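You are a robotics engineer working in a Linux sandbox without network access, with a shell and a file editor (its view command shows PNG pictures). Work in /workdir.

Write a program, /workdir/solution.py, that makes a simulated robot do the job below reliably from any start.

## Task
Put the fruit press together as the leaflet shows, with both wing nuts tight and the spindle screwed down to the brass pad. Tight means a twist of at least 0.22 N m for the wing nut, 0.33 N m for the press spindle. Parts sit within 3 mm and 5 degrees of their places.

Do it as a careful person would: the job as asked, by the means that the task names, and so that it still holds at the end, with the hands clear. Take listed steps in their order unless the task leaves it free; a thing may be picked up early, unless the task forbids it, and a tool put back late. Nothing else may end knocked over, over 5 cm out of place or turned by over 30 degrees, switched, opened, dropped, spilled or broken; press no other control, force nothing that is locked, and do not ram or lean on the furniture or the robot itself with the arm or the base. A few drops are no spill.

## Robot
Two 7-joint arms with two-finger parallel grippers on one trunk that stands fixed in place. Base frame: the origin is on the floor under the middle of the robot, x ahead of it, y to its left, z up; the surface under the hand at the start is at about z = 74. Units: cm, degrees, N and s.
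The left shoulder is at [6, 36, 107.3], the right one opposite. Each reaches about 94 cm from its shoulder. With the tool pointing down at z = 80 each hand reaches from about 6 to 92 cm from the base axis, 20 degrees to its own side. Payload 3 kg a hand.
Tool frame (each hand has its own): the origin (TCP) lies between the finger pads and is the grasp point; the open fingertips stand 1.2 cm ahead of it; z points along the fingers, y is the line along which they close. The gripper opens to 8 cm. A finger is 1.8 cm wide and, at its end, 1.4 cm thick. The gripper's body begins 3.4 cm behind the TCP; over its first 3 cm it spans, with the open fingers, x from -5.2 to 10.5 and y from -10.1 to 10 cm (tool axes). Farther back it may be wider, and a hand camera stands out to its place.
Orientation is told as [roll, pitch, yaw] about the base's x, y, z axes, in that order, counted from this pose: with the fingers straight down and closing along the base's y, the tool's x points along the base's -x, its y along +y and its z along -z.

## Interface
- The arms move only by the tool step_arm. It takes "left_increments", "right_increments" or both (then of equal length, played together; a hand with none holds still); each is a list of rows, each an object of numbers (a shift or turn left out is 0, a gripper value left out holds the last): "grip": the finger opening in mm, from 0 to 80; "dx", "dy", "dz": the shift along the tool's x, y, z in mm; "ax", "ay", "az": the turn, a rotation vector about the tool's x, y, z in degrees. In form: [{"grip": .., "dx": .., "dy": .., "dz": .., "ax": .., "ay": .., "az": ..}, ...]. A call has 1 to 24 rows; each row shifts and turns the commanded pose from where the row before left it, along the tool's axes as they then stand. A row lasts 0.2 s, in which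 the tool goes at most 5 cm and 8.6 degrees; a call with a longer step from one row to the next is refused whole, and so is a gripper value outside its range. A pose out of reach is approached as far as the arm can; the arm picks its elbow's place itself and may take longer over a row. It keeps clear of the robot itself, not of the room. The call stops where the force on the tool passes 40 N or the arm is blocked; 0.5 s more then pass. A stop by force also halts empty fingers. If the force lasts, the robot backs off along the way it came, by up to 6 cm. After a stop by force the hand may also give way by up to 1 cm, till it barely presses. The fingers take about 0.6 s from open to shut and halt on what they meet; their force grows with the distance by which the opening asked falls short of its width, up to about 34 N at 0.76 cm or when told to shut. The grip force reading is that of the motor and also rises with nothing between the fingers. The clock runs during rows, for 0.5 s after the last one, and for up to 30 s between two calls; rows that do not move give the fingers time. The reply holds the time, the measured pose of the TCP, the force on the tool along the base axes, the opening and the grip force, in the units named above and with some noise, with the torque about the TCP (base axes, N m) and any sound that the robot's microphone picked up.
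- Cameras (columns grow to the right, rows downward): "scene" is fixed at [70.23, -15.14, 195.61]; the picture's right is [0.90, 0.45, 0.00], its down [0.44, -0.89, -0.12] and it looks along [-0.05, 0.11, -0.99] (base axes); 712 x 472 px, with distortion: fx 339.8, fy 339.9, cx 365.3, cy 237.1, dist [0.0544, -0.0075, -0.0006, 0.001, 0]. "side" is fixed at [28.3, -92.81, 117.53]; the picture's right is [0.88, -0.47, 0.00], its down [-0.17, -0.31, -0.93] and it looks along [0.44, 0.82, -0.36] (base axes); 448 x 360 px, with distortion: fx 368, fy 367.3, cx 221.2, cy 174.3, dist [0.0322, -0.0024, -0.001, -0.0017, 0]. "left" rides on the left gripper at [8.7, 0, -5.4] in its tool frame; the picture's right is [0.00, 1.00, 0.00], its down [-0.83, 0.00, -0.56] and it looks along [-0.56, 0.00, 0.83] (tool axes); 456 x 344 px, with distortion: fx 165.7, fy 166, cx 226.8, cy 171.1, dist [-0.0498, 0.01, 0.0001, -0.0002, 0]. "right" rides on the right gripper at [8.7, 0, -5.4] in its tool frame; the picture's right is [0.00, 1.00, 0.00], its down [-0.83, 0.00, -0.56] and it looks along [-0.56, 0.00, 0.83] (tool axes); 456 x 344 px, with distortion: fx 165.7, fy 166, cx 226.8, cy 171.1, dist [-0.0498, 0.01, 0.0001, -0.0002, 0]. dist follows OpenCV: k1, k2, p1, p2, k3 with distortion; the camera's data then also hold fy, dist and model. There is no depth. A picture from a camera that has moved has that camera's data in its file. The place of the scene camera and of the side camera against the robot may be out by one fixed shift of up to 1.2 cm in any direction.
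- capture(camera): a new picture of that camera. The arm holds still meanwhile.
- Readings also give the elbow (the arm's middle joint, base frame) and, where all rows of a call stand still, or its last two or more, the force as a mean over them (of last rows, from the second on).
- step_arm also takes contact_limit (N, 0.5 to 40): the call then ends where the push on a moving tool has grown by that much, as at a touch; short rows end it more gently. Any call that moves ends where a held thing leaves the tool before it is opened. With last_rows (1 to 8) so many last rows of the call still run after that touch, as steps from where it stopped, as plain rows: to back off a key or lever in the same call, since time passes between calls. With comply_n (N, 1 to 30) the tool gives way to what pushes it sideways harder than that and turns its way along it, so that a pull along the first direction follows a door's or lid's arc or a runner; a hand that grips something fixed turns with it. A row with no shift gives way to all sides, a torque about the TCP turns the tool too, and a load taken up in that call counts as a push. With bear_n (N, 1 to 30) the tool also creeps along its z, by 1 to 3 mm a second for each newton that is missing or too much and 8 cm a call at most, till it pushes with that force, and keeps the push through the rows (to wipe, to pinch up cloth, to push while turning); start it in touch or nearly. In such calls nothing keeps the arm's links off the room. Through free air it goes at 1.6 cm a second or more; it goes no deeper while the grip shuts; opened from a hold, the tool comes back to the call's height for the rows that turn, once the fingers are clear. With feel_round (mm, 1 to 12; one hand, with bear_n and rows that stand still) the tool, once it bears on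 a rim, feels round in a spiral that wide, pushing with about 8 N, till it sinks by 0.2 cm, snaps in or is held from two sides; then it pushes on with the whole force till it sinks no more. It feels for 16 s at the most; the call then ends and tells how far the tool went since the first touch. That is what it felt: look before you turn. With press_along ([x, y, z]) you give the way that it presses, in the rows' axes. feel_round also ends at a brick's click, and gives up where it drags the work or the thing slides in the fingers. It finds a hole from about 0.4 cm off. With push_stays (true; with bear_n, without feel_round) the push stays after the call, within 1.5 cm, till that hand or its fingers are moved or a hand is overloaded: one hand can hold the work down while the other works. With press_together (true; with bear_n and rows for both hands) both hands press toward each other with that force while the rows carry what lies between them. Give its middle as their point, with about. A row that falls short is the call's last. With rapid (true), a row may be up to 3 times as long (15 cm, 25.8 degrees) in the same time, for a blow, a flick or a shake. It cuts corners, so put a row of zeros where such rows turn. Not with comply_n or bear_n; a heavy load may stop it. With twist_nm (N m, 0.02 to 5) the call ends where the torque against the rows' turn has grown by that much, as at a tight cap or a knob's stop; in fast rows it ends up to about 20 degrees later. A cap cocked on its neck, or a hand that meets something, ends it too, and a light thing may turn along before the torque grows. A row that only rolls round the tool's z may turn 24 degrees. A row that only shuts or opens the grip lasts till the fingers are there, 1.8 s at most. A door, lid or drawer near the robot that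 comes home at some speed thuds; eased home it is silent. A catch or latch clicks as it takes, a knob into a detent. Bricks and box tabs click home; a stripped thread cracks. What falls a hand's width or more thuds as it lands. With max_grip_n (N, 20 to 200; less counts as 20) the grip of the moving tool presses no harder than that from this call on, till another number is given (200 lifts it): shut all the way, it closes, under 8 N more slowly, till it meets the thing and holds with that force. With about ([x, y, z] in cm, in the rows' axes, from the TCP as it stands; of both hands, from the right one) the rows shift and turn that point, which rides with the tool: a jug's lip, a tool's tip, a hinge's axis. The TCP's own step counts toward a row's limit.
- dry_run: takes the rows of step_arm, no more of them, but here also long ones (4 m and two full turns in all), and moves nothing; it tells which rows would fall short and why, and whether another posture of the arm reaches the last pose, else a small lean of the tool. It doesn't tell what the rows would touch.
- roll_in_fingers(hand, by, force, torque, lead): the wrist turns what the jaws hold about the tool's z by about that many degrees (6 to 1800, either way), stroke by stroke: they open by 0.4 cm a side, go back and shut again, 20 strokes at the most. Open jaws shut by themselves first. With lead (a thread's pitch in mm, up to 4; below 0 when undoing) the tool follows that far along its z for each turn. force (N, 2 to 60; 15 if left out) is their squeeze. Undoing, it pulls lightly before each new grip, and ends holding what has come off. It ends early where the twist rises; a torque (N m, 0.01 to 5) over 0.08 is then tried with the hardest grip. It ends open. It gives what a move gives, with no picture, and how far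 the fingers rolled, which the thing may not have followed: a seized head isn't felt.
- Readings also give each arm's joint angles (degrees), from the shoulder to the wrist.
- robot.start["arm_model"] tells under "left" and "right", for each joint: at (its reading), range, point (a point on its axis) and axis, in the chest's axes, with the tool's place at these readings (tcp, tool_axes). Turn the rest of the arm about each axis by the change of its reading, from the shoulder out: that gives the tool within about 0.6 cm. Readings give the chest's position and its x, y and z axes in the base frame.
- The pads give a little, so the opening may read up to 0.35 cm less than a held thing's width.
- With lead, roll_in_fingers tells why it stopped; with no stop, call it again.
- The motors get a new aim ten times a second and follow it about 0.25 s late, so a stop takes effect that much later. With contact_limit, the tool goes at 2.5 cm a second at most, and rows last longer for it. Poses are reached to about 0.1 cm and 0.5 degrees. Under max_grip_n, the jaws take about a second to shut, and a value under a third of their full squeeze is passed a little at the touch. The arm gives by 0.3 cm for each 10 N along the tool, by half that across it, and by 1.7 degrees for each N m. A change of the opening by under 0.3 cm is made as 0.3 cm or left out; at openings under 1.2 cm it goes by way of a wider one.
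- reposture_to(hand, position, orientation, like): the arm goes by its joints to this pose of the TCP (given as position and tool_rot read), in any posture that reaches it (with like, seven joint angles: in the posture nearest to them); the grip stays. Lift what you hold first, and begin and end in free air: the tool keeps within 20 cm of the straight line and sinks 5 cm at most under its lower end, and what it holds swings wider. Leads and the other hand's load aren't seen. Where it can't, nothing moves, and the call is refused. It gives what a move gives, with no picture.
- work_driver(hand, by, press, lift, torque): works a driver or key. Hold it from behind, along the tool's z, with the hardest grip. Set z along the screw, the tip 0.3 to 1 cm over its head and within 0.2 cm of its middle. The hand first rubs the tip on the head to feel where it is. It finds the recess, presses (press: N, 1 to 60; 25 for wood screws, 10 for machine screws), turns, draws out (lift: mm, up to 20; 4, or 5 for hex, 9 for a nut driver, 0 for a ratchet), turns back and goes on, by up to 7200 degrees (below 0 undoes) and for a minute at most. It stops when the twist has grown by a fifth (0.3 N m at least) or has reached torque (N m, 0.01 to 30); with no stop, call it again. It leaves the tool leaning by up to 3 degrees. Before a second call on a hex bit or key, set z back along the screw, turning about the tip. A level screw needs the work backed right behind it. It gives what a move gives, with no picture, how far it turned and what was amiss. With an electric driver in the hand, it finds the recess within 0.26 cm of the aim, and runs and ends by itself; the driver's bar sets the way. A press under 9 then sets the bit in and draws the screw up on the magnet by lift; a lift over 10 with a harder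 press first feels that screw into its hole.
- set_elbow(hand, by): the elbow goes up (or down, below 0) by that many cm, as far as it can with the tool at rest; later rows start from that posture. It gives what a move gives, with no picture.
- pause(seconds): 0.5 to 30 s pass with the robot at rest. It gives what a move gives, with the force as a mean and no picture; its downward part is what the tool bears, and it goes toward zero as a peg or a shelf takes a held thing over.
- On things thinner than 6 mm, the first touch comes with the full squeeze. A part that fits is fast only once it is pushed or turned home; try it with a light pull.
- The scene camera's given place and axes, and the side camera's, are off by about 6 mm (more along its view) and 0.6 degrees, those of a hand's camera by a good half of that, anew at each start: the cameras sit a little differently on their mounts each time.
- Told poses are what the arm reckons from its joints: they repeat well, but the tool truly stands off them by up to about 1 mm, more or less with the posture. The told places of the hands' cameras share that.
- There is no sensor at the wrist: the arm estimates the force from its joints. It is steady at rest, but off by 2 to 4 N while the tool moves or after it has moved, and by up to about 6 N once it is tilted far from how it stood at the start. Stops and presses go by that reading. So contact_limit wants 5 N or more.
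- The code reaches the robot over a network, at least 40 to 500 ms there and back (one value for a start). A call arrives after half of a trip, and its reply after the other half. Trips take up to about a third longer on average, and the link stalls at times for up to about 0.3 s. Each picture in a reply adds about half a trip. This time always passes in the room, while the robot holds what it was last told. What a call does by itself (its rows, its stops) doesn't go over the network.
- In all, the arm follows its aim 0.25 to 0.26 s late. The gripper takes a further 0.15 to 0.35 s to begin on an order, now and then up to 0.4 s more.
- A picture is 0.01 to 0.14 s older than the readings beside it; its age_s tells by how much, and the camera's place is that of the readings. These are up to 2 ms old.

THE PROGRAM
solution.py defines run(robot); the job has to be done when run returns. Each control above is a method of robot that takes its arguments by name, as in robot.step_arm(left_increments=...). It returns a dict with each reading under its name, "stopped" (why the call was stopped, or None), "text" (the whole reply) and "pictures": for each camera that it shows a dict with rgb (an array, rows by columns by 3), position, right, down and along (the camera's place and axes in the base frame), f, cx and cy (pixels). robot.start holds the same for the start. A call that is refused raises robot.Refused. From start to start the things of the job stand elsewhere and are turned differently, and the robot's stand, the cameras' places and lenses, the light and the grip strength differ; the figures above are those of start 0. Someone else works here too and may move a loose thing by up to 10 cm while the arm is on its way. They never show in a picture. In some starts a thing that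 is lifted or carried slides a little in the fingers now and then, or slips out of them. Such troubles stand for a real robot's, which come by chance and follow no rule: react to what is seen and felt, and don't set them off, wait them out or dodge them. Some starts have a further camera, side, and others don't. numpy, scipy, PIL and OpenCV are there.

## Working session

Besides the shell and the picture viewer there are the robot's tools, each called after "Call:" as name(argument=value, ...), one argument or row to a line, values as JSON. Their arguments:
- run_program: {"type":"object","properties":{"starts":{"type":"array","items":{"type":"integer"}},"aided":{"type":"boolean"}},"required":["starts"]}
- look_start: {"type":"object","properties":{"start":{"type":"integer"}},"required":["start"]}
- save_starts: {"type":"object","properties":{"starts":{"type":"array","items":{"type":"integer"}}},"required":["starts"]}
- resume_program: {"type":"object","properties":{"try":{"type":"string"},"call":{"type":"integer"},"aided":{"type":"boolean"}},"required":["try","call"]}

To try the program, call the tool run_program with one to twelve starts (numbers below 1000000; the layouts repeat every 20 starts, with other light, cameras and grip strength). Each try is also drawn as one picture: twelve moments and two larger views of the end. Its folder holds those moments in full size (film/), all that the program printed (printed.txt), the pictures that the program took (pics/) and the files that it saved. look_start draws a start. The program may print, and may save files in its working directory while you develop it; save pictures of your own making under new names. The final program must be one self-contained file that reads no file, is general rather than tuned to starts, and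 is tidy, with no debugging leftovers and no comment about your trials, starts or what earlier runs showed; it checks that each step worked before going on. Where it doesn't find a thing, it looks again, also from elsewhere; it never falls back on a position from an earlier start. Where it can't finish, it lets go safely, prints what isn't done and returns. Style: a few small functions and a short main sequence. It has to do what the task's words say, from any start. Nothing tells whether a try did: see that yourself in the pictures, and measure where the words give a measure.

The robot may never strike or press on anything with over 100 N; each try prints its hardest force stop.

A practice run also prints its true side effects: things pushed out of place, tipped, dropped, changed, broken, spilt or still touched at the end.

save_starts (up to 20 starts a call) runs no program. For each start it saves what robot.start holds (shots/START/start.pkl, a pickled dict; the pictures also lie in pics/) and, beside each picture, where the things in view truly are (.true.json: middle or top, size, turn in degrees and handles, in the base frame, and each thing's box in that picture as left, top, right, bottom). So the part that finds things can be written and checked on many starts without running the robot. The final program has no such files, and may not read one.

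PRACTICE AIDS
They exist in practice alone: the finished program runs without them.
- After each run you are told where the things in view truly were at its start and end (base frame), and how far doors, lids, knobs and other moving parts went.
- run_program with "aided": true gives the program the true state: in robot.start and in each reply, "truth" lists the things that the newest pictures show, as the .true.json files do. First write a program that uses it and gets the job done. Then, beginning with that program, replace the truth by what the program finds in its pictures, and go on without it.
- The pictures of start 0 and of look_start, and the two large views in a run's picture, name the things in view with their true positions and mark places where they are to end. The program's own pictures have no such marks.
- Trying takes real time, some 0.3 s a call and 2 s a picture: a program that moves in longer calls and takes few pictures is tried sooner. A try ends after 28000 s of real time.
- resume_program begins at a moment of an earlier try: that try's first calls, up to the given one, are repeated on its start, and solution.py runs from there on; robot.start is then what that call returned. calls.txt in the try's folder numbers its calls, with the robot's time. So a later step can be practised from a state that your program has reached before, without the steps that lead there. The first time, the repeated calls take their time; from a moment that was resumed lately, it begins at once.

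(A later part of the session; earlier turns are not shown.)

View /workdir/tmp/a.png

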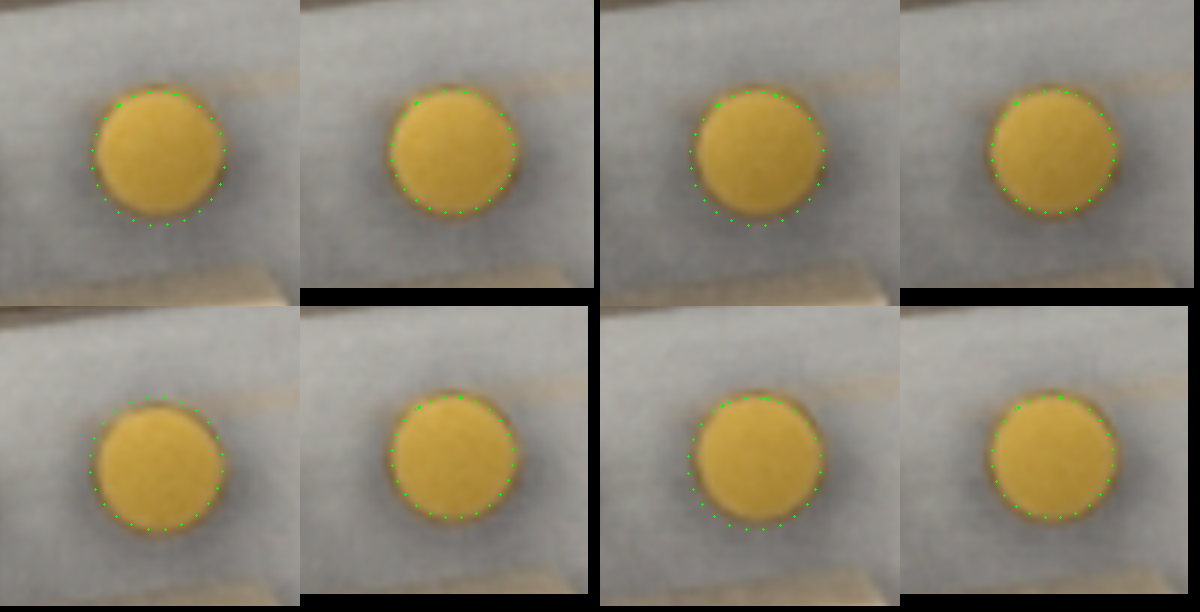

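```bash
cd /workdir && wc -l src/*.py && cat build.sh && cat src/a_geom.py src/b_view.py
```

```text
  261 src/a_geom.py
  124 src/b_view.py
  107 src/b_wplan.py
  121 src/c_arm.py
  231 src/d_bench.py
   39 src/dev.py
  206 src/e_hands.py
   80 src/f_screw.py
  156 src/g_job.py
 1325 total
#!/bin/bash
# usage: build.sh [state] exp.py
cd /workdir; cat src/[a-g]_*.py src/dev.py "$@" > solution.py; python3 -m py_compile solution.py
import copy
import functools
import heapq
import itertools

import cv2
import numpy as np
from scipy.ndimage import map_coordinates
from scipy.spatial import cKDTree
from scipy.spatial.transform import Rotation


# ---------------------------------------------------------------- poses (cm, degrees)

def frame(at=(0, 0, 0), yaw=0.0, pitch=0.0, roll=0.0):
    pose = np.eye(4)
    pose[:3, :3] = Rotation.from_euler("xyz", [roll, pitch, yaw], degrees=True).as_matrix()
    pose[:3, 3] = at
    return pose


def shift(x=0.0, y=0.0, z=0.0):
    pose = np.eye(4)
    pose[:3, 3] = x, y, z
    return pose


def nudge(six):
    """The pose that a shift and a rotation vector describe."""
    pose = shift(*six[:3])
    pose[:3, :3] = cv2.Rodrigues(np.radians(np.array(six[3:6], float)))[0]
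    return pose


def up(pose, height):
    return shift(z=height) @ pose


def offset(a, b):
    """Shift and rotation vector from pose a to pose b, in the axes of a."""
    step = inv(a) @ b
    return np.r_[step[:3, 3], Rotation.from_matrix(step[:3, :3]).as_rotvec(degrees=True)]


def carry(pose, points):
    return np.asarray(points, float) @ pose[:3, :3].T + pose[:3, 3]


def heading(pose):
    return np.degrees(np.arctan2(pose[1, 0], pose[0, 0]))


def lean(pose):
    return np.degrees(np.arccos(np.clip(pose[2, 2], -1, 1)))


def level(pose):
    return frame(pose[:3, 3], heading(pose))


def apart(a, b):
    return norm(a[:3, 3] - b[:3, 3])


def wrap(angle, period=360.0):
    return (angle + period / 2) % period - period / 2


def polar(radius, angle, z=0.0):
    return np.array([radius * np.cos(np.radians(angle)), radius * np.sin(np.radians(angle)), z])


inv, norm = np.linalg.inv, np.linalg.norm
DOWN = np.diag([-1.0, 1.0, -1.0, 1.0])


def tool(at, yaw=0.0, pitch=0.0):
    """A hand that points down; a positive pitch raises its camera."""
    return frame(at, yaw, pitch) @ DOWN


# ---------------------------------------------------------------- solids

def line(a, b, gap=0.3):
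    """Points and directions along a straight edge, clear of its ends."""
    length = norm(np.subtract(b, a))
    trim = min(0.25, 0.3 * length) / length
    along = np.linspace(trim, 1 - trim, max(3, int(length / gap)))[:, None]
    return np.hstack([a + along * np.subtract(b, a), np.subtract(b, a) / length + 0 * along])


def circle(radius, at=(0, 0, 0), gap=0.3):
    angle = np.linspace(0, 2 * np.pi, max(20, int(2 * np.pi * radius / gap)), endpoint=False)
    c, s = np.cos(angle), np.sin(angle)
    return np.c_[at + radius * np.c_[c, s, 0 * c], -s, c, 0 * c]


def rectangle(x, y, pose):
    corners = carry(pose, np.array([(-1, -1, 0), (1, -1, 0), (1, 1, 0), (-1, 1, 0)]) * [x / 2, y / 2, 0])
    return np.vstack([line(corners[k - 1], corners[k]) for k in range(4)])


def slab(start, way, half):
    """Where rays enter and leave the layers between -half and half."""
    way = np.where(abs(way) < 1e-9, 1e-9, way)
    a, b = (-half - start) / way, (half - start) / way
    return np.minimum(a, b), np.maximum(a, b)


def outside(excess):
    return norm(np.maximum(excess, 0), axis=1) + np.minimum(excess.max(1), 0)


class Box:
    def __init__(self, x, y, z, pose=np.eye(4)):
        spans = np.sort(np.array([s if np.ndim(s) else (-s / 2, s / 2) for s in (x, y, z)], float))
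        self.pose = pose @ shift(*spans.mean(1))
        self.back = inv(self.pose)
        self.half = np.diff(spans)[:, 0] / 2

    def skin(self):
        axes = [np.linspace(-h, h, 2 + int(2 * h / 0.9)) for h in self.half]
        grid = np.stack(np.meshgrid(*axes), -1).reshape(-1, 3)
        return grid[(abs(grid) > self.half - 1e-6).any(1)]

    def distance(self, points):
        return outside(abs(points) - self.half)

    def hides(self, points, eye, grow):
        enter, leave = slab(points, eye - points, self.half + grow)
        return np.maximum(enter.max(1), 0) < np.minimum(leave.min(1), 1)

    def outline(self, eye):
        edges = [np.zeros((0, 6))]
        for k, a, b in itertools.product(range(3), (-1, 1), (-1, 1)):
            i, j = (k + 1) % 3, (k + 2) % 3
            if (a * eye[i] > self.half[i]) != (b * eye[j] > self.half[j]):
                ends = np.tile(self.half, (2, 1))
                ends[:, i], ends[:, j], ends[0, k] = a * self.half[i], b * self.half[j], -self.half[k]
                edges.append(line(*ends))
        return np.vstack(edges)


class Tube:
    def __init__(self, radius, z, bore=0.0, pose=np.eye(4)):
        self.pose = pose @ shift(z=np.mean(z))
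        self.back = inv(self.pose)
        self.radius, self.bore, self.half = radius, bore, (z[1] - z[0]) / 2

    def skin(self):
        levels = np.linspace(-self.half, self.half, 2 + int(2 * self.half / 0.9))
        return np.vstack([circle(r, (0, 0, z), 0.9)[:, :3] for z in levels for r in {self.radius, self.bore or self.radius}])

    def distance(self, points):
        r = norm(points[:, :2], axis=1)
        radial = np.maximum(r - self.radius, self.bore - r) if self.bore else r - self.radius
        return outside(np.c_[radial, abs(points[:, 2]) - self.half])

    def hides(self, points, eye, grow):
        way = eye - points
        a = (way[:, :2] ** 2).sum(1) + 1e-12
        middle = -(points[:, :2] * way[:, :2]).sum(1) / a
        miss = ((points[:, :2] + middle[:, None] * way[:, :2]) ** 2).sum(1)
        outer, inner = (np.sqrt(np.maximum(max(r, 0) ** 2 - miss, 0) / a) for r in (self.radius + grow, self.bore - grow))
        enter, leave = slab(points[:, 2], way[:, 2], self.half + grow)
        enter, leave = np.maximum(np.maximum(enter, 0), middle - outer), np.minimum(np.minimum(leave, 1), middle + outer)
        return (enter < leave) & ~((enter > middle - inner) & (leave < middle + inner))

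    def outline(self, eye):
        edges = [np.zeros((0, 6))]
        for end, (radius, side) in itertools.product((-1, 1), ((self.radius, 1), (self.bore, -1))):
            if radius:
                rim = circle(radius, (0, 0, end * self.half))
                wall_seen = side * ((eye - rim[:, :3])[:, :2] * rim[:, :2]).sum(1) > 0
                edges.append(rim[wall_seen != (end * eye[2] > self.half)])
        if norm(eye[:2]) > self.radius:
            for side in (-1, 1):
                angle = np.degrees(np.arctan2(eye[1], eye[0]) + side * np.arccos(self.radius / norm(eye[:2])))
                edges.append(line(polar(self.radius, angle, -self.half), polar(self.radius, angle, self.half)))
        return np.vstack(edges)


class Shape:
    """Solids, and the rims of the dark holes in their upper faces."""

    def __init__(self, solids, holes=(), drawn=None):
        self.solids, self.drawn = solids, solids[:drawn]
        self.holes = np.vstack([np.zeros((0, 6)), *holes])
        self.skin = np.vstack([carry(s.pose, s.skin()) for s in solids])
        self.low, self.high = self.skin.min(0), self.skin.max(0)

    def distance(self, points):
        return np.min([s.distance(carry(s.back, points)) for s in self.solids], axis=0)

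    def hides(self, points, eye, grow):
        return np.any([s.hides(carry(s.back, points), carry(s.back, eye), grow) for s in self.solids], axis=0)

    def edges(self, eye):
        """The edges seen from an eye: rows of point, direction and a flag for the rim of a hole."""
        facing = eye[2] - self.holes[:, 2] > 0.15 * norm(eye - self.holes[:, :3], axis=1)
        rows = [np.c_[self.holes, np.ones(len(self.holes))][facing]]
        for solid in self.drawn:
            edge = solid.outline(carry(solid.back, eye))
            rows.append(np.c_[carry(solid.pose, edge[:, :3]), edge[:, 3:] @ solid.pose[:3, :3].T, np.zeros(len(edge))])
        rows = np.vstack(rows)
        return rows[~self.hides(rows[:, :3], eye, -0.02)]


def joined(parts):
    """One shape from several (shape, pose) pairs."""
    solids, holes = [], []
    for shape, pose in parts:
        holes.append(np.c_[carry(pose, shape.holes[:, :3]), shape.holes[:, 3:] @ pose[:3, :3].T])
        for solid in map(copy.copy, shape.drawn):
            solid.pose, solid.back = pose @ solid.pose, inv(pose @ solid.pose)
            solids.append(solid)
    return Shape(solids, holes)


# ---------------------------------------------------------------- the parts, each with its origin under its middle

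TABLE = 74.0
ROD, FLOOR, SHOULDER, ROD_TOP = 9.2, 3.0, 15.2, 17.8
RODS = [shift(x=side * ROD) for side in (1, -1)]
SOCKETS = [frame(polar(6.0, angle, 0.4), angle - 90) for angle in range(15, 360, 30)]
SLOTS = [shift(4.6 * (k - 2.5), row, 0.6) for row in (3, -3) for k in range(6)]
ACROSS = frame(roll=90)

PAN = Shape([Tube(11.97, (2.5, 4.38), 11.5)]
            + [Tube(0.7, (FLOOR + 3, SHOULDER), pose=rod) for rod in RODS]
            + [Tube(0.4, (SHOULDER, ROD_TOP), pose=rod) for rod in RODS]
            + [Tube(0.7, (FLOOR, FLOOR + 3), pose=rod) for rod in RODS] + [Tube(11.5, (2.4, FLOOR))], drawn=5)
POSTS = Shape(PAN.solids[1:5])
TIPS = Shape([Tube(0.76, (SHOULDER - 0.11, SHOULDER - 0.1), pose=rod) for rod in RODS] + PAN.solids[3:5], drawn=2)
RING = Shape([Tube(7.24, (0, 2.0), 5.08)] + [Tube(1.4, (0, 0.8), 0.8, rod) for rod in RODS],
             [rectangle(2.48, 1.08, socket @ shift(z=1.6)) for socket in SOCKETS])
RACK = Shape([Box(27.9, 10.0, (0, 2.6))])
STAVE = Shape([Box(2.4, 1.0, (0, 10.0))])
HOOP = Shape([Tube(7.14, (0, 1.43), 5.05)])
RAM = Shape([Tube(4.81, (0, 1.78)), Tube(1.9, (1.8, 10.8))], [circle(1.24, (0, 0, 10.8), 0.2)])
PAD = Shape([Tube(1.19, (0, 1.58))])
BAR = Shape([Box(22.0, 3.2, (0, 1.6))],
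            [circle(0.7, (0, 0, 1.6), 0.15)] + [circle(0.47, (side * ROD, 0, 1.6)) for side in (1, -1)])
NUT = Shape([Tube(0.9, (0, 1.2))] + [Box((side * 0.9, side * 2.0), 0.4, (0.3, 2.05)) for side in (1, -1)],
            [circle(0.41, (0, 0, 1.2))], drawn=0)
BLOCK = Shape([Box(6.0, 6.0, (0, 3.6))], [circle(0.8, (0, 0, 3.6), 0.15)])
SPINDLE = Shape([Tube(0.72, (-4.93, 4.93), pose=shift(z=7.55) @ ACROSS), Tube(1.19, (6.5, 8.57)), Tube(0.66, (0.6, 6.5)),
                 Tube(0.5, (0, 0.6))])
LYING = frame((7.52, 0, 0.59), pitch=-84.8)
LEAFLET = Shape([Box((0, 1), 42, (0, 33), frame(pitch=28)), Box((0, 16), 42, (0, 0.5))])

PALM = Shape([Box(4.4, 20.4, (-7, -3.4)), Box(6.4, 20.4, (-11.5, -7)), Box((-5.2, -2), 3.2, (-8.6, -4.2)),
              Box((7.8, 11.3), 2.8, (-8.2, -4.2)), Box((2, 8), 1.2, (-9.5, -6.5)), Tube(4.5, (-22, -11.5)),
              Box((-2, 7), (-9, 0), (-16, -11.5))])


@functools.lru_cache
def fingers(opening):
    layers = ((1.8, 0, 1.4, -0.7, 1.2), (2.1, 0.6, 2.2, -1.9, -0.7), (2.1, 0.6, 2.7, -3.5, -1.9))
    return Shape([Box(width, (side * (opening / 2 + inner), side * (opening / 2 + outer)), (back, front))
                  for side in (1, -1) for width, inner, outer, back, front in layers])


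# ---------------------------------------------------------------- pictures

MOUNT = np.array([[0, -0.8273, -0.5618, 8.65], [1, 0, 0, 0], [0, -0.5618, 0.8273, -5.35], [0, 0, 0, 1.0]])


class View:
    """One picture, with the camera that took it."""

    def __init__(self, picture, arm=None):
        self.arm, self.told = arm, np.eye(4)
        axes = np.array([picture[key] for key in ("right", "down", "along")], float).T
        self.told[:3, :3], self.told[:3, 3] = Rotation.from_matrix(axes).as_matrix(), picture["position"]
        self.focal = np.array([picture["f"], picture.get("fy", picture["f"])])
        self.centre = np.array([picture["cx"], picture["cy"]])
        self.dist = np.array(picture.get("dist", np.zeros(5)), float)
        self.rgb = np.asarray(picture["rgb"], np.float32)
        self.soft = cv2.GaussianBlur(self.rgb, (0, 0), 0.5)
        self.light = cv2.GaussianBlur((self.rgb / 255) ** 2.2, (0, 0), 0.5)
        self.hand = arm.pose.copy() if arm else None
        self.jaws = fingers(arm.opening) if arm else None

    @property
    def camera(self):
        return self.told @ self.arm.skew if self.arm else self.told

    def pixels(self, points, camera=None):
        seen = carry(inv(self.camera if camera is None else camera), points)
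        x, y = (seen[:, :2] / np.maximum(seen[:, 2:], 0.5)).T
        r, (k1, k2, p1, p2, k3) = np.minimum(x * x + y * y, 4.0), self.dist
        gain = 1 + r * (k1 + r * (k2 + r * k3))
        bent = np.c_[x * gain + 2 * p1 * x * y + p2 * (r + 2 * x * x), y * gain + p1 * (r + 2 * y * y) + 2 * p2 * x * y]
        return bent * self.focal + self.centre

    def shows(self, points, others=()):
        """Which points lie in the picture, behind neither the hand nor the other (shape, pose) pairs."""
        eye, pixels = self.camera[:3, 3], self.pixels(points)
        shown = ((pixels > 4) & (pixels < np.array(self.rgb.shape[1::-1]) - 5)).all(1)
        shown &= carry(inv(self.camera), points)[:, 2] > 1
        if self.arm:
            way = carry(inv(self.hand), points) - carry(inv(self.hand), eye)
            shown &= way[:, 2] > -0.36 * way[:, 0]
            others = [*others, (self.jaws, self.hand)]
        for shape, pose in others:
            shown &= ~shape.hides(carry(inv(pose), points), carry(inv(pose), eye), 0.15)
        return shown

    def profiles(self, image, pixels, normals, steps):
        side = np.c_[-normals[:, 1], normals[:, 0]]
        spots = (pixels[:, None, None] + steps[:, None, None] * normals[:, None, None]
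                 + np.array([-0.8, 0, 0.8])[:, None] * side[:, None, None])
        return np.stack([map_coordinates(image[..., k], [spots[..., 1], spots[..., 0]], order=1, mode="nearest").mean(2)
                         for k in range(3)], -1)

    def snap(self, pixels, normals, dark, reach):
        """How far along its normal each point's nearest clear edge lies, and how strong it is."""
        steps = np.arange(-reach - 1.25, reach + 1.3, 0.25)
        profile = self.profiles(self.soft, pixels, normals, steps)
        change = profile[:, 6:] - profile[:, :-6]
        bright = (profile[:, 6:] + profile[:, :-6]).mean(2) / 2
        slope = np.where(dark[:, None], change.sum(2) / np.sqrt(3), norm(change, axis=2)) * np.sqrt(100 / (bright + 20))
        peak = (slope[:, 1:-1] >= slope[:, :-2]) & (slope[:, 1:-1] >= slope[:, 2:])
        score = np.where(peak, slope[:, 1:-1] * np.exp(-0.5 * (steps[4:-4] / reach) ** 2), 0)
        found = steps[4:-4][score.argmax(1)]
        steps = np.arange(-1.75, 1.8, 0.25)
        profile = self.profiles(self.light, pixels + found[:, None] * normals, normals, steps)
        slope = (np.diff(profile, axis=1) * (profile[:, -4] - profile[:, 3])[:, None]).sum(2)
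        slope = np.maximum(slope - 0.3 * slope.max(1, keepdims=True), 0) + 1e-12
        return found + slope @ (steps[1:] - 0.125) / slope.sum(1), score.max(1)

    def match(self, shape, pose, reach, others):
        """The shape's visible edge points, their normals in the picture, and where and how clearly they show."""
        edges = shape.edges(carry(inv(pose), self.camera[:3, 3]))
        edges = edges[self.shows(carry(pose, edges[:, :3]), others)]
        pixels = self.pixels(carry(pose, edges[:, :3]))
        along = self.pixels(carry(pose, edges[:, :3] + 0.01 * edges[:, 3:6])) - pixels
        normals = np.c_[-along[:, 1], along[:, 0]] / norm(along, axis=1)[:, None]
        found, strength = self.snap(pixels, normals, edges[:, 6] > 0, reach)
        weight = np.clip((strength - 6) / 20, 0, 1) * np.where(edges[:, 6] > 0, 1.5, 1.0)
        return edges[:, :3], normals, pixels + found[:, None] * normals, weight


def solve(misfit, weight, start, spread, tolerance):
    """Robust Gauss-Newton steps, with the unknowns drawn toward zero within their spread."""
    x, free = start.copy(), np.flatnonzero(spread)
    error = misfit(x)
    slope = np.stack([(misfit(x + 1e-3 * np.eye(len(x))[k]) - error) / 1e-3 for k in free], 1)
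    for widen in (3, 2, 1, 1, 1):
        now = error + slope @ (x - start)[free]
        trust = weight / (1 + (now / (tolerance * widen)) ** 2) / (2.5 * tolerance) ** 2
        stiffness = slope.T * trust @ slope + np.diag(spread[free] ** -2.0)
        x[free] -= np.linalg.solve(stiffness, slope.T @ (trust * now) + x[free] / spread[free] ** 2)
    return x


STANDING = (1.5, 1.5, 0.04, 0, 0, 10)
SKEW = (0.4, 0.4, 0.4, 0.5, 0.5, 0.5)


def fit(shape, guess, views, spread=STANDING, reach=5, others=(), calibrate=False, pivot=None):
    """The pose at which the shape's edges meet those in the views, and the share of them that does.
    The spread counts in the axes of the pivot. With calibrate, the camera's error on its mount is found as well."""
    arm, x = views[0].arm, np.zeros(12)
    pivot = guess if pivot is None else pivot
    rest = inv(pivot) @ guess
    spread = np.r_[spread, np.multiply(SKEW, calibrate)].astype(float)
    if calibrate:
        x[6:] = offset(np.eye(4), arm.skew)
    for radius in [*np.geomspace(reach, 1.5, 2 + int(reach / 1.3)), 1.5]:
        matches = [view.match(shape, pivot @ nudge(x) @ rest, radius, others) for view in views]
        weight = np.concatenate([match[3] for match in matches])
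        if (weight > 0).sum() < 8:
            return guess, 0.0

        def misfit(x):
            pose, skew = pivot @ nudge(x) @ rest, nudge(x[6:])
            return np.concatenate([((view.pixels(carry(pose, points), view.told @ skew if calibrate else None) - found) * normals).sum(1)
                                   for view, (points, normals, found, _) in zip(views, matches)])

        x = solve(misfit, weight, x, spread, max(0.25, radius / 5))
        if calibrate:
            arm.skew = nudge(x[6:])
    return pivot @ nudge(x) @ rest, np.mean((abs(misfit(x)) < 0.8) & (weight > 0.1))
```

```bash
cd /workdir && cat src/b_wplan.py src/c_arm.py
```

```text
# ---------------------------------------------------------------- finding things by their colours

CELL = 1 / 3


def ramp(value, low, high):
    return np.clip((value - low) / (high - low), 0, 1)


def table_colour(view):
    grid = np.mgrid[25:105:1.5, -65:65:1.5, TABLE:TABLE + 1].reshape(3, -1).T
    u, v = view.pixels(grid[view.shows(grid)]).astype(int).T
    colours = np.vstack([view.soft[v, u], view.soft[-8, ::40]])
    grey = colours[(np.ptp(colours, axis=1) < 0.2 * colours.max(1)) & (colours.max(1) > 90)]
    return np.median(grey if len(grey) else colours, axis=0)


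def tones(rgb, table):
    """How much each cell looks like each of the materials."""
    r, g, b = np.moveaxis(np.log((rgb + 8) / (table + 8)), -1, 0).astype(np.float32)
    red, brass = ramp(r - 2 * g + b, 0.2, 0.45), ramp(g - b - 1.6 * (r - g), 0.1, 0.28)
    wood = ramp(g - b, 0.05, 0.12) * ramp(r - g, 0.03, 0.08) * (1 - red) * (1 - brass)
    tinted = np.maximum(np.maximum(red, brass), wood)
    around = cv2.medianBlur(np.clip(160 + 100 * g, 0, 255).astype(np.uint8), 19) / np.float32(100) - 1.6
    odd = ramp(abs(g - around), 0.05, 0.25)
    return dict(red=red, brass=brass, wood=wood, tinted=tinted, steel=odd * (1 - tinted),
                pale=np.maximum(wood * ramp(r, -0.2, 0), ramp(r, 0.1, 0.25) * ramp(r - b, 0.03, 0.1) * (1 - red)),
                hole=ramp(cv2.morphologyEx(g, cv2.MORPH_BLACKHAT, cv2.getStructuringElement(cv2.MORPH_ELLIPSE, (5, 5))), 0.05, 0.5),
                dark=ramp(-r, 0.35, 0.65) * (1 - ramp(r - g, 0.12, 0.25)),
                bare=(1 - odd) * (1 - tinted) * (1 - ramp(abs(g + 0.05), 0.25, 0.45)) * (1 - ramp(g - r, 0.05, 0.12)))


class Plan:
    """What several views show of a stretch of the table, as seen from straight above at any height."""

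    def __init__(self, views, middle, half):
        self.views, self.layers = [(view, table_colour(view)) for view in views], {}
        self.corner = np.subtract(middle[:2], half)
        self.count = (2 * np.broadcast_to(half, 2)).astype(int)

    def layer(self, z):
        if z not in self.layers:
            grid = np.mgrid[:self.count[0], :self.count[1], :1].reshape(3, -1).T + np.r_[self.corner + CELL, TABLE + z]
            sums, total = {}, 1e-6
            for view, table in self.views:
                way = view.camera[:3, 3] - grid
                weight = view.shows(grid) * np.maximum(way[:, 2], 0) ** 2 / norm(way, axis=1) ** 4 * 1e3
                maps = np.c_[view.pixels(grid), weight].reshape(*self.count, 3).astype(np.float32)
                maps[..., 2] = cv2.erode(maps[..., 2], np.ones((2, 2)))
                u, v, weight = cv2.split(cv2.resize(maps, None, fx=3, fy=3))
                for name, tone in tones(cv2.remap(view.soft, u, v, cv2.INTER_LINEAR, borderMode=cv2.BORDER_REPLICATE), table).items():
                    sums[name] = sums.get(name, 0) + weight * tone
                total = total + weight
            self.layers[z] = {name: value / total for name, value in sums.items()}
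        return self.layers[z]

    def score(self, marks, yaw):
        total = 0
        for tone, z, weight, points in marks:
            cells = np.round(carry(frame(yaw=yaw), points[:, :3])[:, :2] / CELL).astype(int)
            size = abs(cells).max()
            kernel = np.zeros((2 * size + 1,) * 2, np.float32)
            np.add.at(kernel, tuple((cells + size).T), weight / len(cells))
            total = total + cv2.filter2D(self.layer(z)[tone], -1, kernel, borderType=cv2.BORDER_CONSTANT)
        return total

    def best(self, marks, yaws, avoid=()):
        """The place on the table where the marks fit best, clear of the points to avoid, and its score."""
        scores = np.array([self.score(marks, yaw) for yaw in yaws])
        cells = np.moveaxis(np.indices(scores.shape[1:]), 0, -1) * CELL + self.corner
        if len(avoid):
            scores[:, cKDTree(np.array(avoid)[:, :2]).query(cells, distance_upper_bound=2)[0] < 1.2] = -1
        k, i, j = np.unravel_index(scores.argmax(), scores.shape)
        return frame((*cells[i, j], TABLE), yaws[k]), scores.max()


def rounds(*radii, at=(0, 0, 0)):
    return np.vstack([circle(radius, at, 0.7) for radius in radii])


def frames(*sizes):
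    return np.vstack([rectangle(x, y, np.eye(4)) for x, y in sizes])


EYES = np.vstack([rounds(1.1, at=rod[:3, 3]) for rod in RODS])
FIGURES = {5.5: (2.9, (16, 4, -12)), 14.1: (7.5, (15.6, 5.5, -5, -15.2)), 22.4: (11.9, (15.6, 5.5, -5, -15.2))}
MARKS = {
    "leaflet": [("tinted", z, weight, np.vstack([rounds(*radii, at=(x, y, 0)) for y in row]))
                for z, (x, row) in FIGURES.items() for weight, radii in ((0.5, (0.5, 1.2)), (-0.5, (5,)))],
    "pan": [("red", 3.6, 1, rounds(3, 7, 10, 11.3)), ("red", 3.6, -1, rounds(13.2))],
    "ring": [("dark", 1.6, 0.7, rounds(5.6, 6.7)), ("dark", 0.8, 0.3, EYES), ("dark", 1.6, -1, rounds(2, 3.5, 11.8))],
    "rack": [("wood", 2.6, 1, frames((26.5, 8.6), (24, 2))), ("wood", 2.6, -0.6, frames((31, 12.5)))],
    "hoop": [("red", 1.6, 1, rounds(5.7, 6.5)), ("red", 1.6, -1, rounds(2, 4, 8.2))],
    "ram": [("wood", 1.6, 0.8, rounds(2.5, 4.2)), ("wood", 10.8, 0.2, rounds(1.5)), ("wood", 1.6, -0.8, rounds(6, 7)),
            ("dark", 3.6, -0.3, rounds(0.3))],
    "pad": [("brass", 1.6, 1, rounds(0.3, 0.7)), ("tinted", 0.8, -1, rounds(2.2, 2.8))],
    "bar": [("red", 1.6, 1, frames((21, 2.2))), ("red", 1.6, -1, frames((24, 5.4)))],
    "block": [("pale", 3.6, 0.7, frames((4.8, 4.8), (3.4, 3.4))), ("pale", 3.6, -0.4, rounds(0.3)), ("bare", 1.6, 0.3, frames((9, 9))),
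              ("pale", 3.6, -0.3, frames((7.6, 7.6))), ("bare", 3.6, -0.4, rounds(0.3))],
    "spindle": [("dark", 1.6, 0.7, frames((0.6, 8.6))), ("steel", 0.8, 0.3, line((2, 0, 0), (7, 0, 0))),
                ("dark", 1.6, -0.7, frames((4.4, 12))), ("steel", 0.8, -0.3, line((-3, 0, 0), (-7, 0, 0)))],
    "nut": [("steel", 1.2, 0.3, rounds(0.7)), ("steel", 1.6, 0.2, line((-2, 0, 0), (2, 0, 0))), ("hole", 1.2, 0.4, rounds(0.1)),
            ("hole", 1.2, -0.4, rounds(0.8)), ("bare", 1.2, 0.3, rounds(2.7, 3.3)), ("tinted", 1.2, -1, rounds(0.7, 1.6)),
            ("steel", 1.2, -0.6, rounds(2.7, 3.3)), ("dark", 1.2, -0.6, rounds(2.7))],
}


# ---------------------------------------------------------------- the arms

class Setback(Exception):
    """A step did not go as planned."""


class NoWay(Setback):
    """An arm cannot take a thing from where it is to where it should go."""


class Arm:
    def __init__(self, robot, side):
        self.robot, self.side, self.skew = robot, side, np.eye(4)
        self.sign = 1 if side == "left" else -1
        self.shoulder = np.add(robot.start["chest position"], (6, 36 * self.sign, 0))
        self.read(robot.start)
        self.aim, self.settled = self.pose.copy(), 1
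        self.load, self.held, self.source, self.busy = None, None, None, True

    def read(self, reply):
        self.reply = reply
        roll, pitch, yaw = reply[self.side + "_tool_rot"]
        self.pose = frame(reply[self.side + "_position"], yaw, pitch, roll) @ DOWN
        self.opening = reply[self.side + "_opening"]
        self.force = np.array(reply[self.side + "_ft_force"], float)
        self.torque = np.array(reply[self.side + "_torque"], float)

    def send(self, rows, **options):
        """Plays rows and keeps track of the commanded pose. Tells why they stopped, or None."""
        for first in range(0, len(rows), 24):
            batch = rows[first:first + 24]
            self.read(self.robot.step_arm(**{self.side + "_increments": batch}, **options))
            for row in batch:
                six = np.array([row.get(key, 0.0) for key in ("dx", "dy", "dz", "ax", "ay", "az")])
                self.aim = self.aim @ nudge(six / [10, 10, 10, 1, 1, 1])
            miss = offset(self.aim, self.pose)
            if self.reply["stopped"] or norm(miss[:3]) > 1.5 or norm(miss[3:]) > 5:
                self.aim, self.settled = self.pose.copy(), 1
            if self.reply["stopped"]: show(self, "  STOP")  # dev
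            if self.load and self.opening < 0.3:
                raise Setback(f"the {self.load.name} has slipped out of the fingers")
            if self.reply["stopped"]:
                return self.reply["stopped"]
        return None

    def rows(self, poses):
        rows, last = [], self.aim
        for pose in poses:
            six = offset(last, pose) * [10, 10, 10, 1, 1, 1]
            rows.append(dict(zip(("dx", "dy", "dz", "ax", "ay", "az"), map(float, six))))
            last = pose
        return rows

    def azimuth(self, pose):
        way = pose[:3, 3] - self.shoulder
        return np.degrees(np.arctan2(way[1], way[0]))

    def angles(self, pose):
        """Roll, pitch and yaw, with the yaw in the turn that the wrist can take."""
        angles = Rotation.from_matrix((pose @ DOWN)[:3, :3]).as_euler("xyz", degrees=True)
        middle = self.azimuth(pose) - 45 * self.sign
        return np.r_[angles[:2], middle + wrap(angles[2] - middle)]

    def stretch(self, pose):
        """How far the wrist has to be from the shoulder, less what the arm can span."""
        way = carry(inv(pose), self.shoulder) + (0, 0, 20.7)
        return np.hypot(norm(way[:2]) - 8.8, way[2]) - 71.9

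    def twist(self, pose):
        """How far the wrist is turned from the middle of its range."""
        return wrap(self.angles(pose)[2] - self.azimuth(pose) + 45 * self.sign)

    def within_reach(self, pose):
        while self.stretch(pose) > -2.5 and norm(pose[:2, 3] - self.shoulder[:2]) > 30:
            pose = shift(*polar(-0.5, self.azimuth(pose))) @ pose
        return pose

    def reaches(self, poses):
        """Asks the robot whether the hand could pass through these poses."""
        steps = [step for a, b in zip((self.aim, *poses), poses) for step in self.path(a, b)[::-12][::-1]]
        try:
            reply = self.robot.dry_run(**{self.side + "_increments": self.rows(steps[-24:])})
        except self.robot.Refused:
            return True
        if any("would fall short" in key for key in reply): print("dry", reply["text"][:300])  # dev
        return not any("would fall short" in key for key in reply)

    def path(self, start, end, pace=4.0):
        """Poses along a straight line, eased at both ends."""
        a, b = self.angles(start), self.angles(end)
        if norm(offset(start, end)[3:]) < 25:
            b = a + wrap(b - a)
        count = max(norm(end[:3, 3] - start[:3, 3]) / pace, abs(b - a).sum() / 8.3)
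        weights = np.ones(1) if count < 0.5 else np.r_[0.5, np.ones(max(0, int(np.ceil(count)) - 1)), 0.5]
        return [frame(start[:3, 3] + s * (end[:3, 3] - start[:3, 3]), *(a + s * (b - a))[::-1]) @ DOWN
                for s in np.cumsum(weights) / weights.sum()]

    def move(self, *poses, pace=4.0, grip=None, **options):
        steps = [step for a, b in zip((self.aim, *poses), poses) for step in self.path(a, b, pace)]
        rows = self.rows(steps)
        if grip is not None:
            rows[0]["grip"] = float(10 * grip)
        return self.send(rows, **options)

    def go(self, *poses, pace=4.0, grip=None):
        """A move through free air."""
        stopped = self.move(*poses, pace=pace, grip=grip)
        miss = offset(poses[-1], self.pose)
        if stopped or norm(miss[:3]) > 0.6 or norm(miss[3:]) > 2.5:
            raise Setback(f"the {self.side} hand did not arrive ({stopped or 'out of reach'})")
        self.settled = min(self.settled + 1, 8)
        self.aim = self.aim @ nudge(offset(self.aim, self.pose) / self.settled)

    def grip(self, opening, **options):
        self.send([{"grip": float(10 * opening)}], **options)

    def look(self):
        self.send([{}])
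        return View(self.robot.capture(camera=self.side)["pictures"][self.side], self)
```

```bash
cd /workdir && cat src/d_bench.py
```

```text
# ---------------------------------------------------------------- the bench and what is on it

class Thing:
    def __init__(self, name, shape, period=0, rest=np.eye(4)):
        self.name, self.shape, self.period, self.rest = name, shape, period, rest
        self.marks, self.base, self.local, self.height = MARKS.get(name), None, None, TABLE + rest[2, 3]
        self.depth, self.sure = 0, False

    @property
    def pose(self):
        return self.base.pose @ self.local if self.base else self.local

    def put(self, pose, base=None):
        self.base, self.local = base, inv(base.pose) @ pose if base else pose


def gaps(bodies, obstacles, limit=1.5):
    """The gaps under the limit between any of the bodies and any of the obstacles."""
    found = [limit]
    for (a, a_pose), (b, b_pose) in itertools.product(bodies, obstacles):
        gap = limit
        for shape, points in ((a, carry(inv(a_pose) @ b_pose, b.skin)), (b, carry(inv(b_pose) @ a_pose, a.skin))):
            near = points[((points > shape.low - limit) & (points < shape.high + limit)).all(1)]
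            if not len(near):
                break
            gap = min(gap, shape.distance(near).min())
        found.append(gap)
    return np.array(found)


class Bench:
    def __init__(self, robot):
        self.left, self.right = Arm(robot, "left"), Arm(robot, "right")
        self.scene = View(robot.start["pictures"].get("scene") or robot.capture(camera="scene")["pictures"]["scene"])
        self.pan, self.ring, self.rack = Thing("pan", PAN, 180), Thing("ring", RING, 180), Thing("rack", RACK, 180)
        self.hoop, self.ram, self.pad = Thing("hoop", HOOP), Thing("ram", RAM), Thing("pad", PAD)
        self.bar, self.block = Thing("bar", BAR, 180), Thing("block", BLOCK, 90)
        self.spindle, self.leaflet = Thing("spindle", SPINDLE, 360, LYING), Thing("leaflet", LEAFLET)
        self.nuts = [Thing("nut", NUT, 180) for _ in RODS]
        self.staves = [Thing("stave", STAVE) for _ in SLOTS]
        self.things = [self.pan, self.ring, self.rack, self.hoop, self.bar, self.ram, self.pad, self.spindle, self.block,
                       self.leaflet, *self.nuts, *self.staves]

    def others(self, *but):
        return [(thing.shape, thing.pose) for thing in self.things if thing.local is not None and thing not in but]

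    def near(self, pose, *but):
        return [(shape, place) for shape, place in self.others(*but) if apart(place, pose) < 24 and shape is not LEAFLET]

    # -------- moving about

    def headroom(self, arm, poses, margin):
        """How far these poses have to be raised for the hand and its load to pass over everything."""
        tops = np.full((160, 240), TABLE, np.float32)

        def cells(points):
            return tuple(np.clip(points[:, :2] + (0, 120), 0, (159, 239)).astype(int).T)

        for shape, pose in self.others(arm.load):
            points = carry(pose, shape.skin)
            np.maximum.at(tops, cells(points), points[:, 2])
        tops = cv2.dilate(tops, np.ones((5, 5)))
        body = [PALM.skin, fingers(arm.opening).skin] + ([carry(arm.held, arm.load.shape.skin)] if arm.load else [])
        points = np.vstack([carry(pose, np.vstack(body)) for pose in poses])
        return max(0.0, (tops[cells(points)] + margin - points[:, 2]).max())

    def route(self, arm, start, end):
        height = max(start[2, 3], end[2, 3])
        ends = [up(pose, height - pose[2, 3]) for pose in (start, end)]
        lift = self.headroom(arm, [ends[0], *arm.path(*ends, pace=2.5)], 1.5)
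        return [up(pose, lift) for pose in ends]

    def call(self, arm):
        """Takes the other arm out of the way."""
        other = self.right if arm is self.left else self.left
        if other.busy:
            self.park(other)
        arm.busy = True

    def cross(self, arm, end, grip=None):
        """Goes up, and over everything to above a pose."""
        self.call(arm)
        arm.go(*self.route(arm, arm.aim, end), grip=grip, pace=3 if arm.load else 4.5)

    def travel(self, arm, end, grip=None):
        self.cross(arm, end, grip)
        if apart(arm.aim, end) > 0.2:
            arm.go(end, pace=2.5)

    def park(self, arm):
        home = tool((34, 46 * arm.sign, TABLE + 31))
        arm.busy = False
        arm.go(*self.route(arm, arm.aim, home), home)

    def view(self, arm, at, distance, yaw, pitch):
        """Takes a picture of a point; the yaw counts from the way that the arm reaches out."""
        pose = tool(at, arm.azimuth(shift(*at)) + yaw, pitch)
        camera = pose @ MOUNT
        pose = arm.within_reach(shift(*(at - camera[:3, 3] - distance * camera[:3, 2])) @ pose)
        self.travel(arm, arm.within_reach(up(pose, self.headroom(arm, [pose], 2.0))))
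        return arm.look()

    # -------- finding things

    def overview(self, arm, spots):
        views = []
        for x, y, pitch in spots:
            self.travel(arm, arm.within_reach(tool((x, y, TABLE + 31), 0, pitch)), grip=8)
            views.append(arm.look())
        return views

    def spot(self, thing, plan, avoid=(), least=0.5):
        """Sets a thing's place from a plan, clear of the other things. Tells whether it was found."""
        covered = [carry(pose, shape.skin) for shape, pose in self.others(thing, *self.riders(thing))]
        if thing in self.nuts and self.leaflet.local is not None:
            covered.append(carry(self.leaflet.pose, np.mgrid[-1:40, -28:28, :1].reshape(3, -1).T))
        yaws = range(-30, 31, 3) if thing is self.leaflet else [0] if thing is self.pan else range(0, thing.period or 1, 5)
        pose, score = plan.best(thing.marks, yaws, np.vstack([np.zeros((0, 3)), *covered, *avoid]))
        print("spot", thing.name, six(pose), round(score, 2))  # dev
        if score > least:
            if thing.local is not None and thing.period < 360:
                turn = 0 if len(yaws) == 1 else wrap(heading(pose) - heading(thing.pose), thing.period or 360)
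                pose = frame(pose[:3, 3], heading(thing.pose) + turn)
            thing.put(pose @ thing.rest)
            thing.height = thing.pose[2, 3]
        return score > least

    def riders(self, thing):
        return [other for other in self.things if other.base and (other.base is thing or other.base.base is thing)]

    def turn_pan(self, views):
        """Finds the way that the rods stand, which the pan's colour does not show."""
        def clearness(pose):
            return np.concatenate([view.match(POSTS, pose, 2, ())[3] for view in views]).mean()

        self.pan.put(max((self.pan.pose @ frame(yaw=yaw) for yaw in range(-88, 92, 4)), key=clearness))

    def survey(self):
        views = []
        for wander in (0, 6, -6):
            views += self.overview(self.right, [(x + wander, y + wander, pitch) for x, y, pitch in SURVEY])
            views += self.overview(self.left, [(x + wander, wander - y, pitch) for x, y, pitch in SURVEY[:3]])
            plan = Plan(views, (64, 0), (44, 70))
            missing = [thing.name for thing in self.things[:9] if not self.spot(thing, plan)]
            if not missing:
                break
        else:
            raise Setback("not found: " + ", ".join(missing))
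        self.spot(self.leaflet, Plan([*views, self.scene], self.pan.pose[:2, 3] + (33, 0), (26, 48)), least=0.2)
        for nut in self.nuts:
            self.spot(nut, plan)
        for stave, slot in zip(self.staves, SLOTS):
            stave.base, stave.local, stave.depth = self.rack, slot, 2.0
        self.turn_pan(views)
        for thing in (self.pan, self.rack):
            thing.put(fit(self.whole(thing), thing.pose, views, reach=4)[0])

    def whole(self, thing, *but):
        """The shape of a thing with all that it carries."""
        parts = [thing] + [rider for rider in self.riders(thing) if rider not in but]
        return joined([(part.shape, inv(thing.pose) @ part.pose) for part in parts]) if len(parts) > 1 else thing.shape

    def calibrate(self, arm, thing):
        """Finds how the camera sits on its mount, from views all round a thing."""
        at = carry(thing.pose, (0, 0, 2))
        views = [self.view(arm, at, *spec) for spec in ((19, 0, 30), (15, 70 * arm.sign, 0), (14, 0, -15), (15, -100 * arm.sign, 0))]
        pose, support = fit(thing.shape, thing.pose, views, reach=8, others=self.near(thing.pose, thing), calibrate=True)
        print("calibrate", six(pose), support, offset(np.eye(4), arm.skew))  # dev
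        if support < 0.65:
            for v in views: snapshot(v, [(thing.shape, pose)], "cal")  # dev
            arm.skew = np.eye(4)
            raise Setback(f"the views of the {thing.name} do not agree")
        thing.put(pose)

    def sight(self, thing, views, reach=5, load=None, seeds=((0, 0),)):
        """Corrects the place of a thing that stands free, with all that it carries. Tells how far off it was."""
        shape, others = self.whole(thing), self.near(thing.pose, thing, *self.riders(thing)) + ([load] if load else [])
        guesses = [shift(*seed, thing.height - thing.pose[2, 3]) @ thing.pose for seed in seeds]
        spread = (1.5, 1.5, 0.04, 0, 0, 10 * bool(thing.period))
        pose, support = max((fit(shape, guess, views, spread, reach, others, pivot=level(guess)) for guess in guesses),
                            key=lambda result: result[1])
        print("  sight", thing.name, offset(thing.pose, pose), round(support, 2))  # dev
        if support < 0.5:
            snapshot(views[0], [(shape, pose)], "lost")  # dev
            raise Setback(f"the {thing.name} is not where it was")
        moved = apart(pose, thing.pose)
        thing.put(pose, thing.base)
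        return moved

    def find(self, arm, thing):
        """Looks for a thing where it was last seen, then round about, and then all over the table."""
        while thing.base:
            thing = thing.base
        if thing.sure:
            return
        decoys = []
        for search in (None, None, SURVEY[::3], SURVEY, SURVEY, SURVEY):
            if search:
                views = self.overview(arm, [(x, -arm.sign * y, pitch) for x, y, pitch in search])
                if not self.spot(thing, Plan(views, (64, 0), (44, 70)), decoys):
                    continue
            if thing.local is None:
                continue
            at = carry(thing.pose @ inv(thing.rest), (0, 0, 1.5))
            view = self.view(arm, at, 13 if thing in self.nuts else 24 if thing in (self.pan, self.rack) else 18, 0, 30)
            if self.spot(thing, Plan([view], at, 20)):
                if thing is self.pan:
                    self.turn_pan([view])
                try:
                    if norm((thing.pose @ inv(thing.rest))[:2, 3] - at[:2]) < 4:
                        self.sight(thing, [view], 6, seeds=SEEDS)
                        thing.sure = True
                        return
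                    continue
                except Setback:
                    pass
            decoys.append(carry(shift(*at), rounds(0.5, 1.5)[:, :3]))
        raise Setback(f"the {thing.name} is not to be found")

    def free_places(self, thing):
        """Places for a thing on the table, between the block and the rack, with room all round."""
        a, b = self.block.pose[:3, 3], self.rack.pose[:3, 3]
        places = [frame((*(a + part * (b - a))[:2] + (ahead, 0), TABLE), yaw) @ thing.rest
                  for part in np.arange(0.15, 0.7, 0.05) for ahead in (-1, 3, 7, 11) for yaw in range(0, 360, 45)]
        return [place for place in places if gaps([(thing.shape, place)], self.near(place, thing), 2.5).min() >= 2.5]


SEEDS = [(0, 0)] + [polar(0.6, angle)[:2] for angle in (0, 90, 180, 270)]
SURVEY = [(52, -44, 20), (72, -42, 12), (70, -12, 12), (52, -12, 20)]
```

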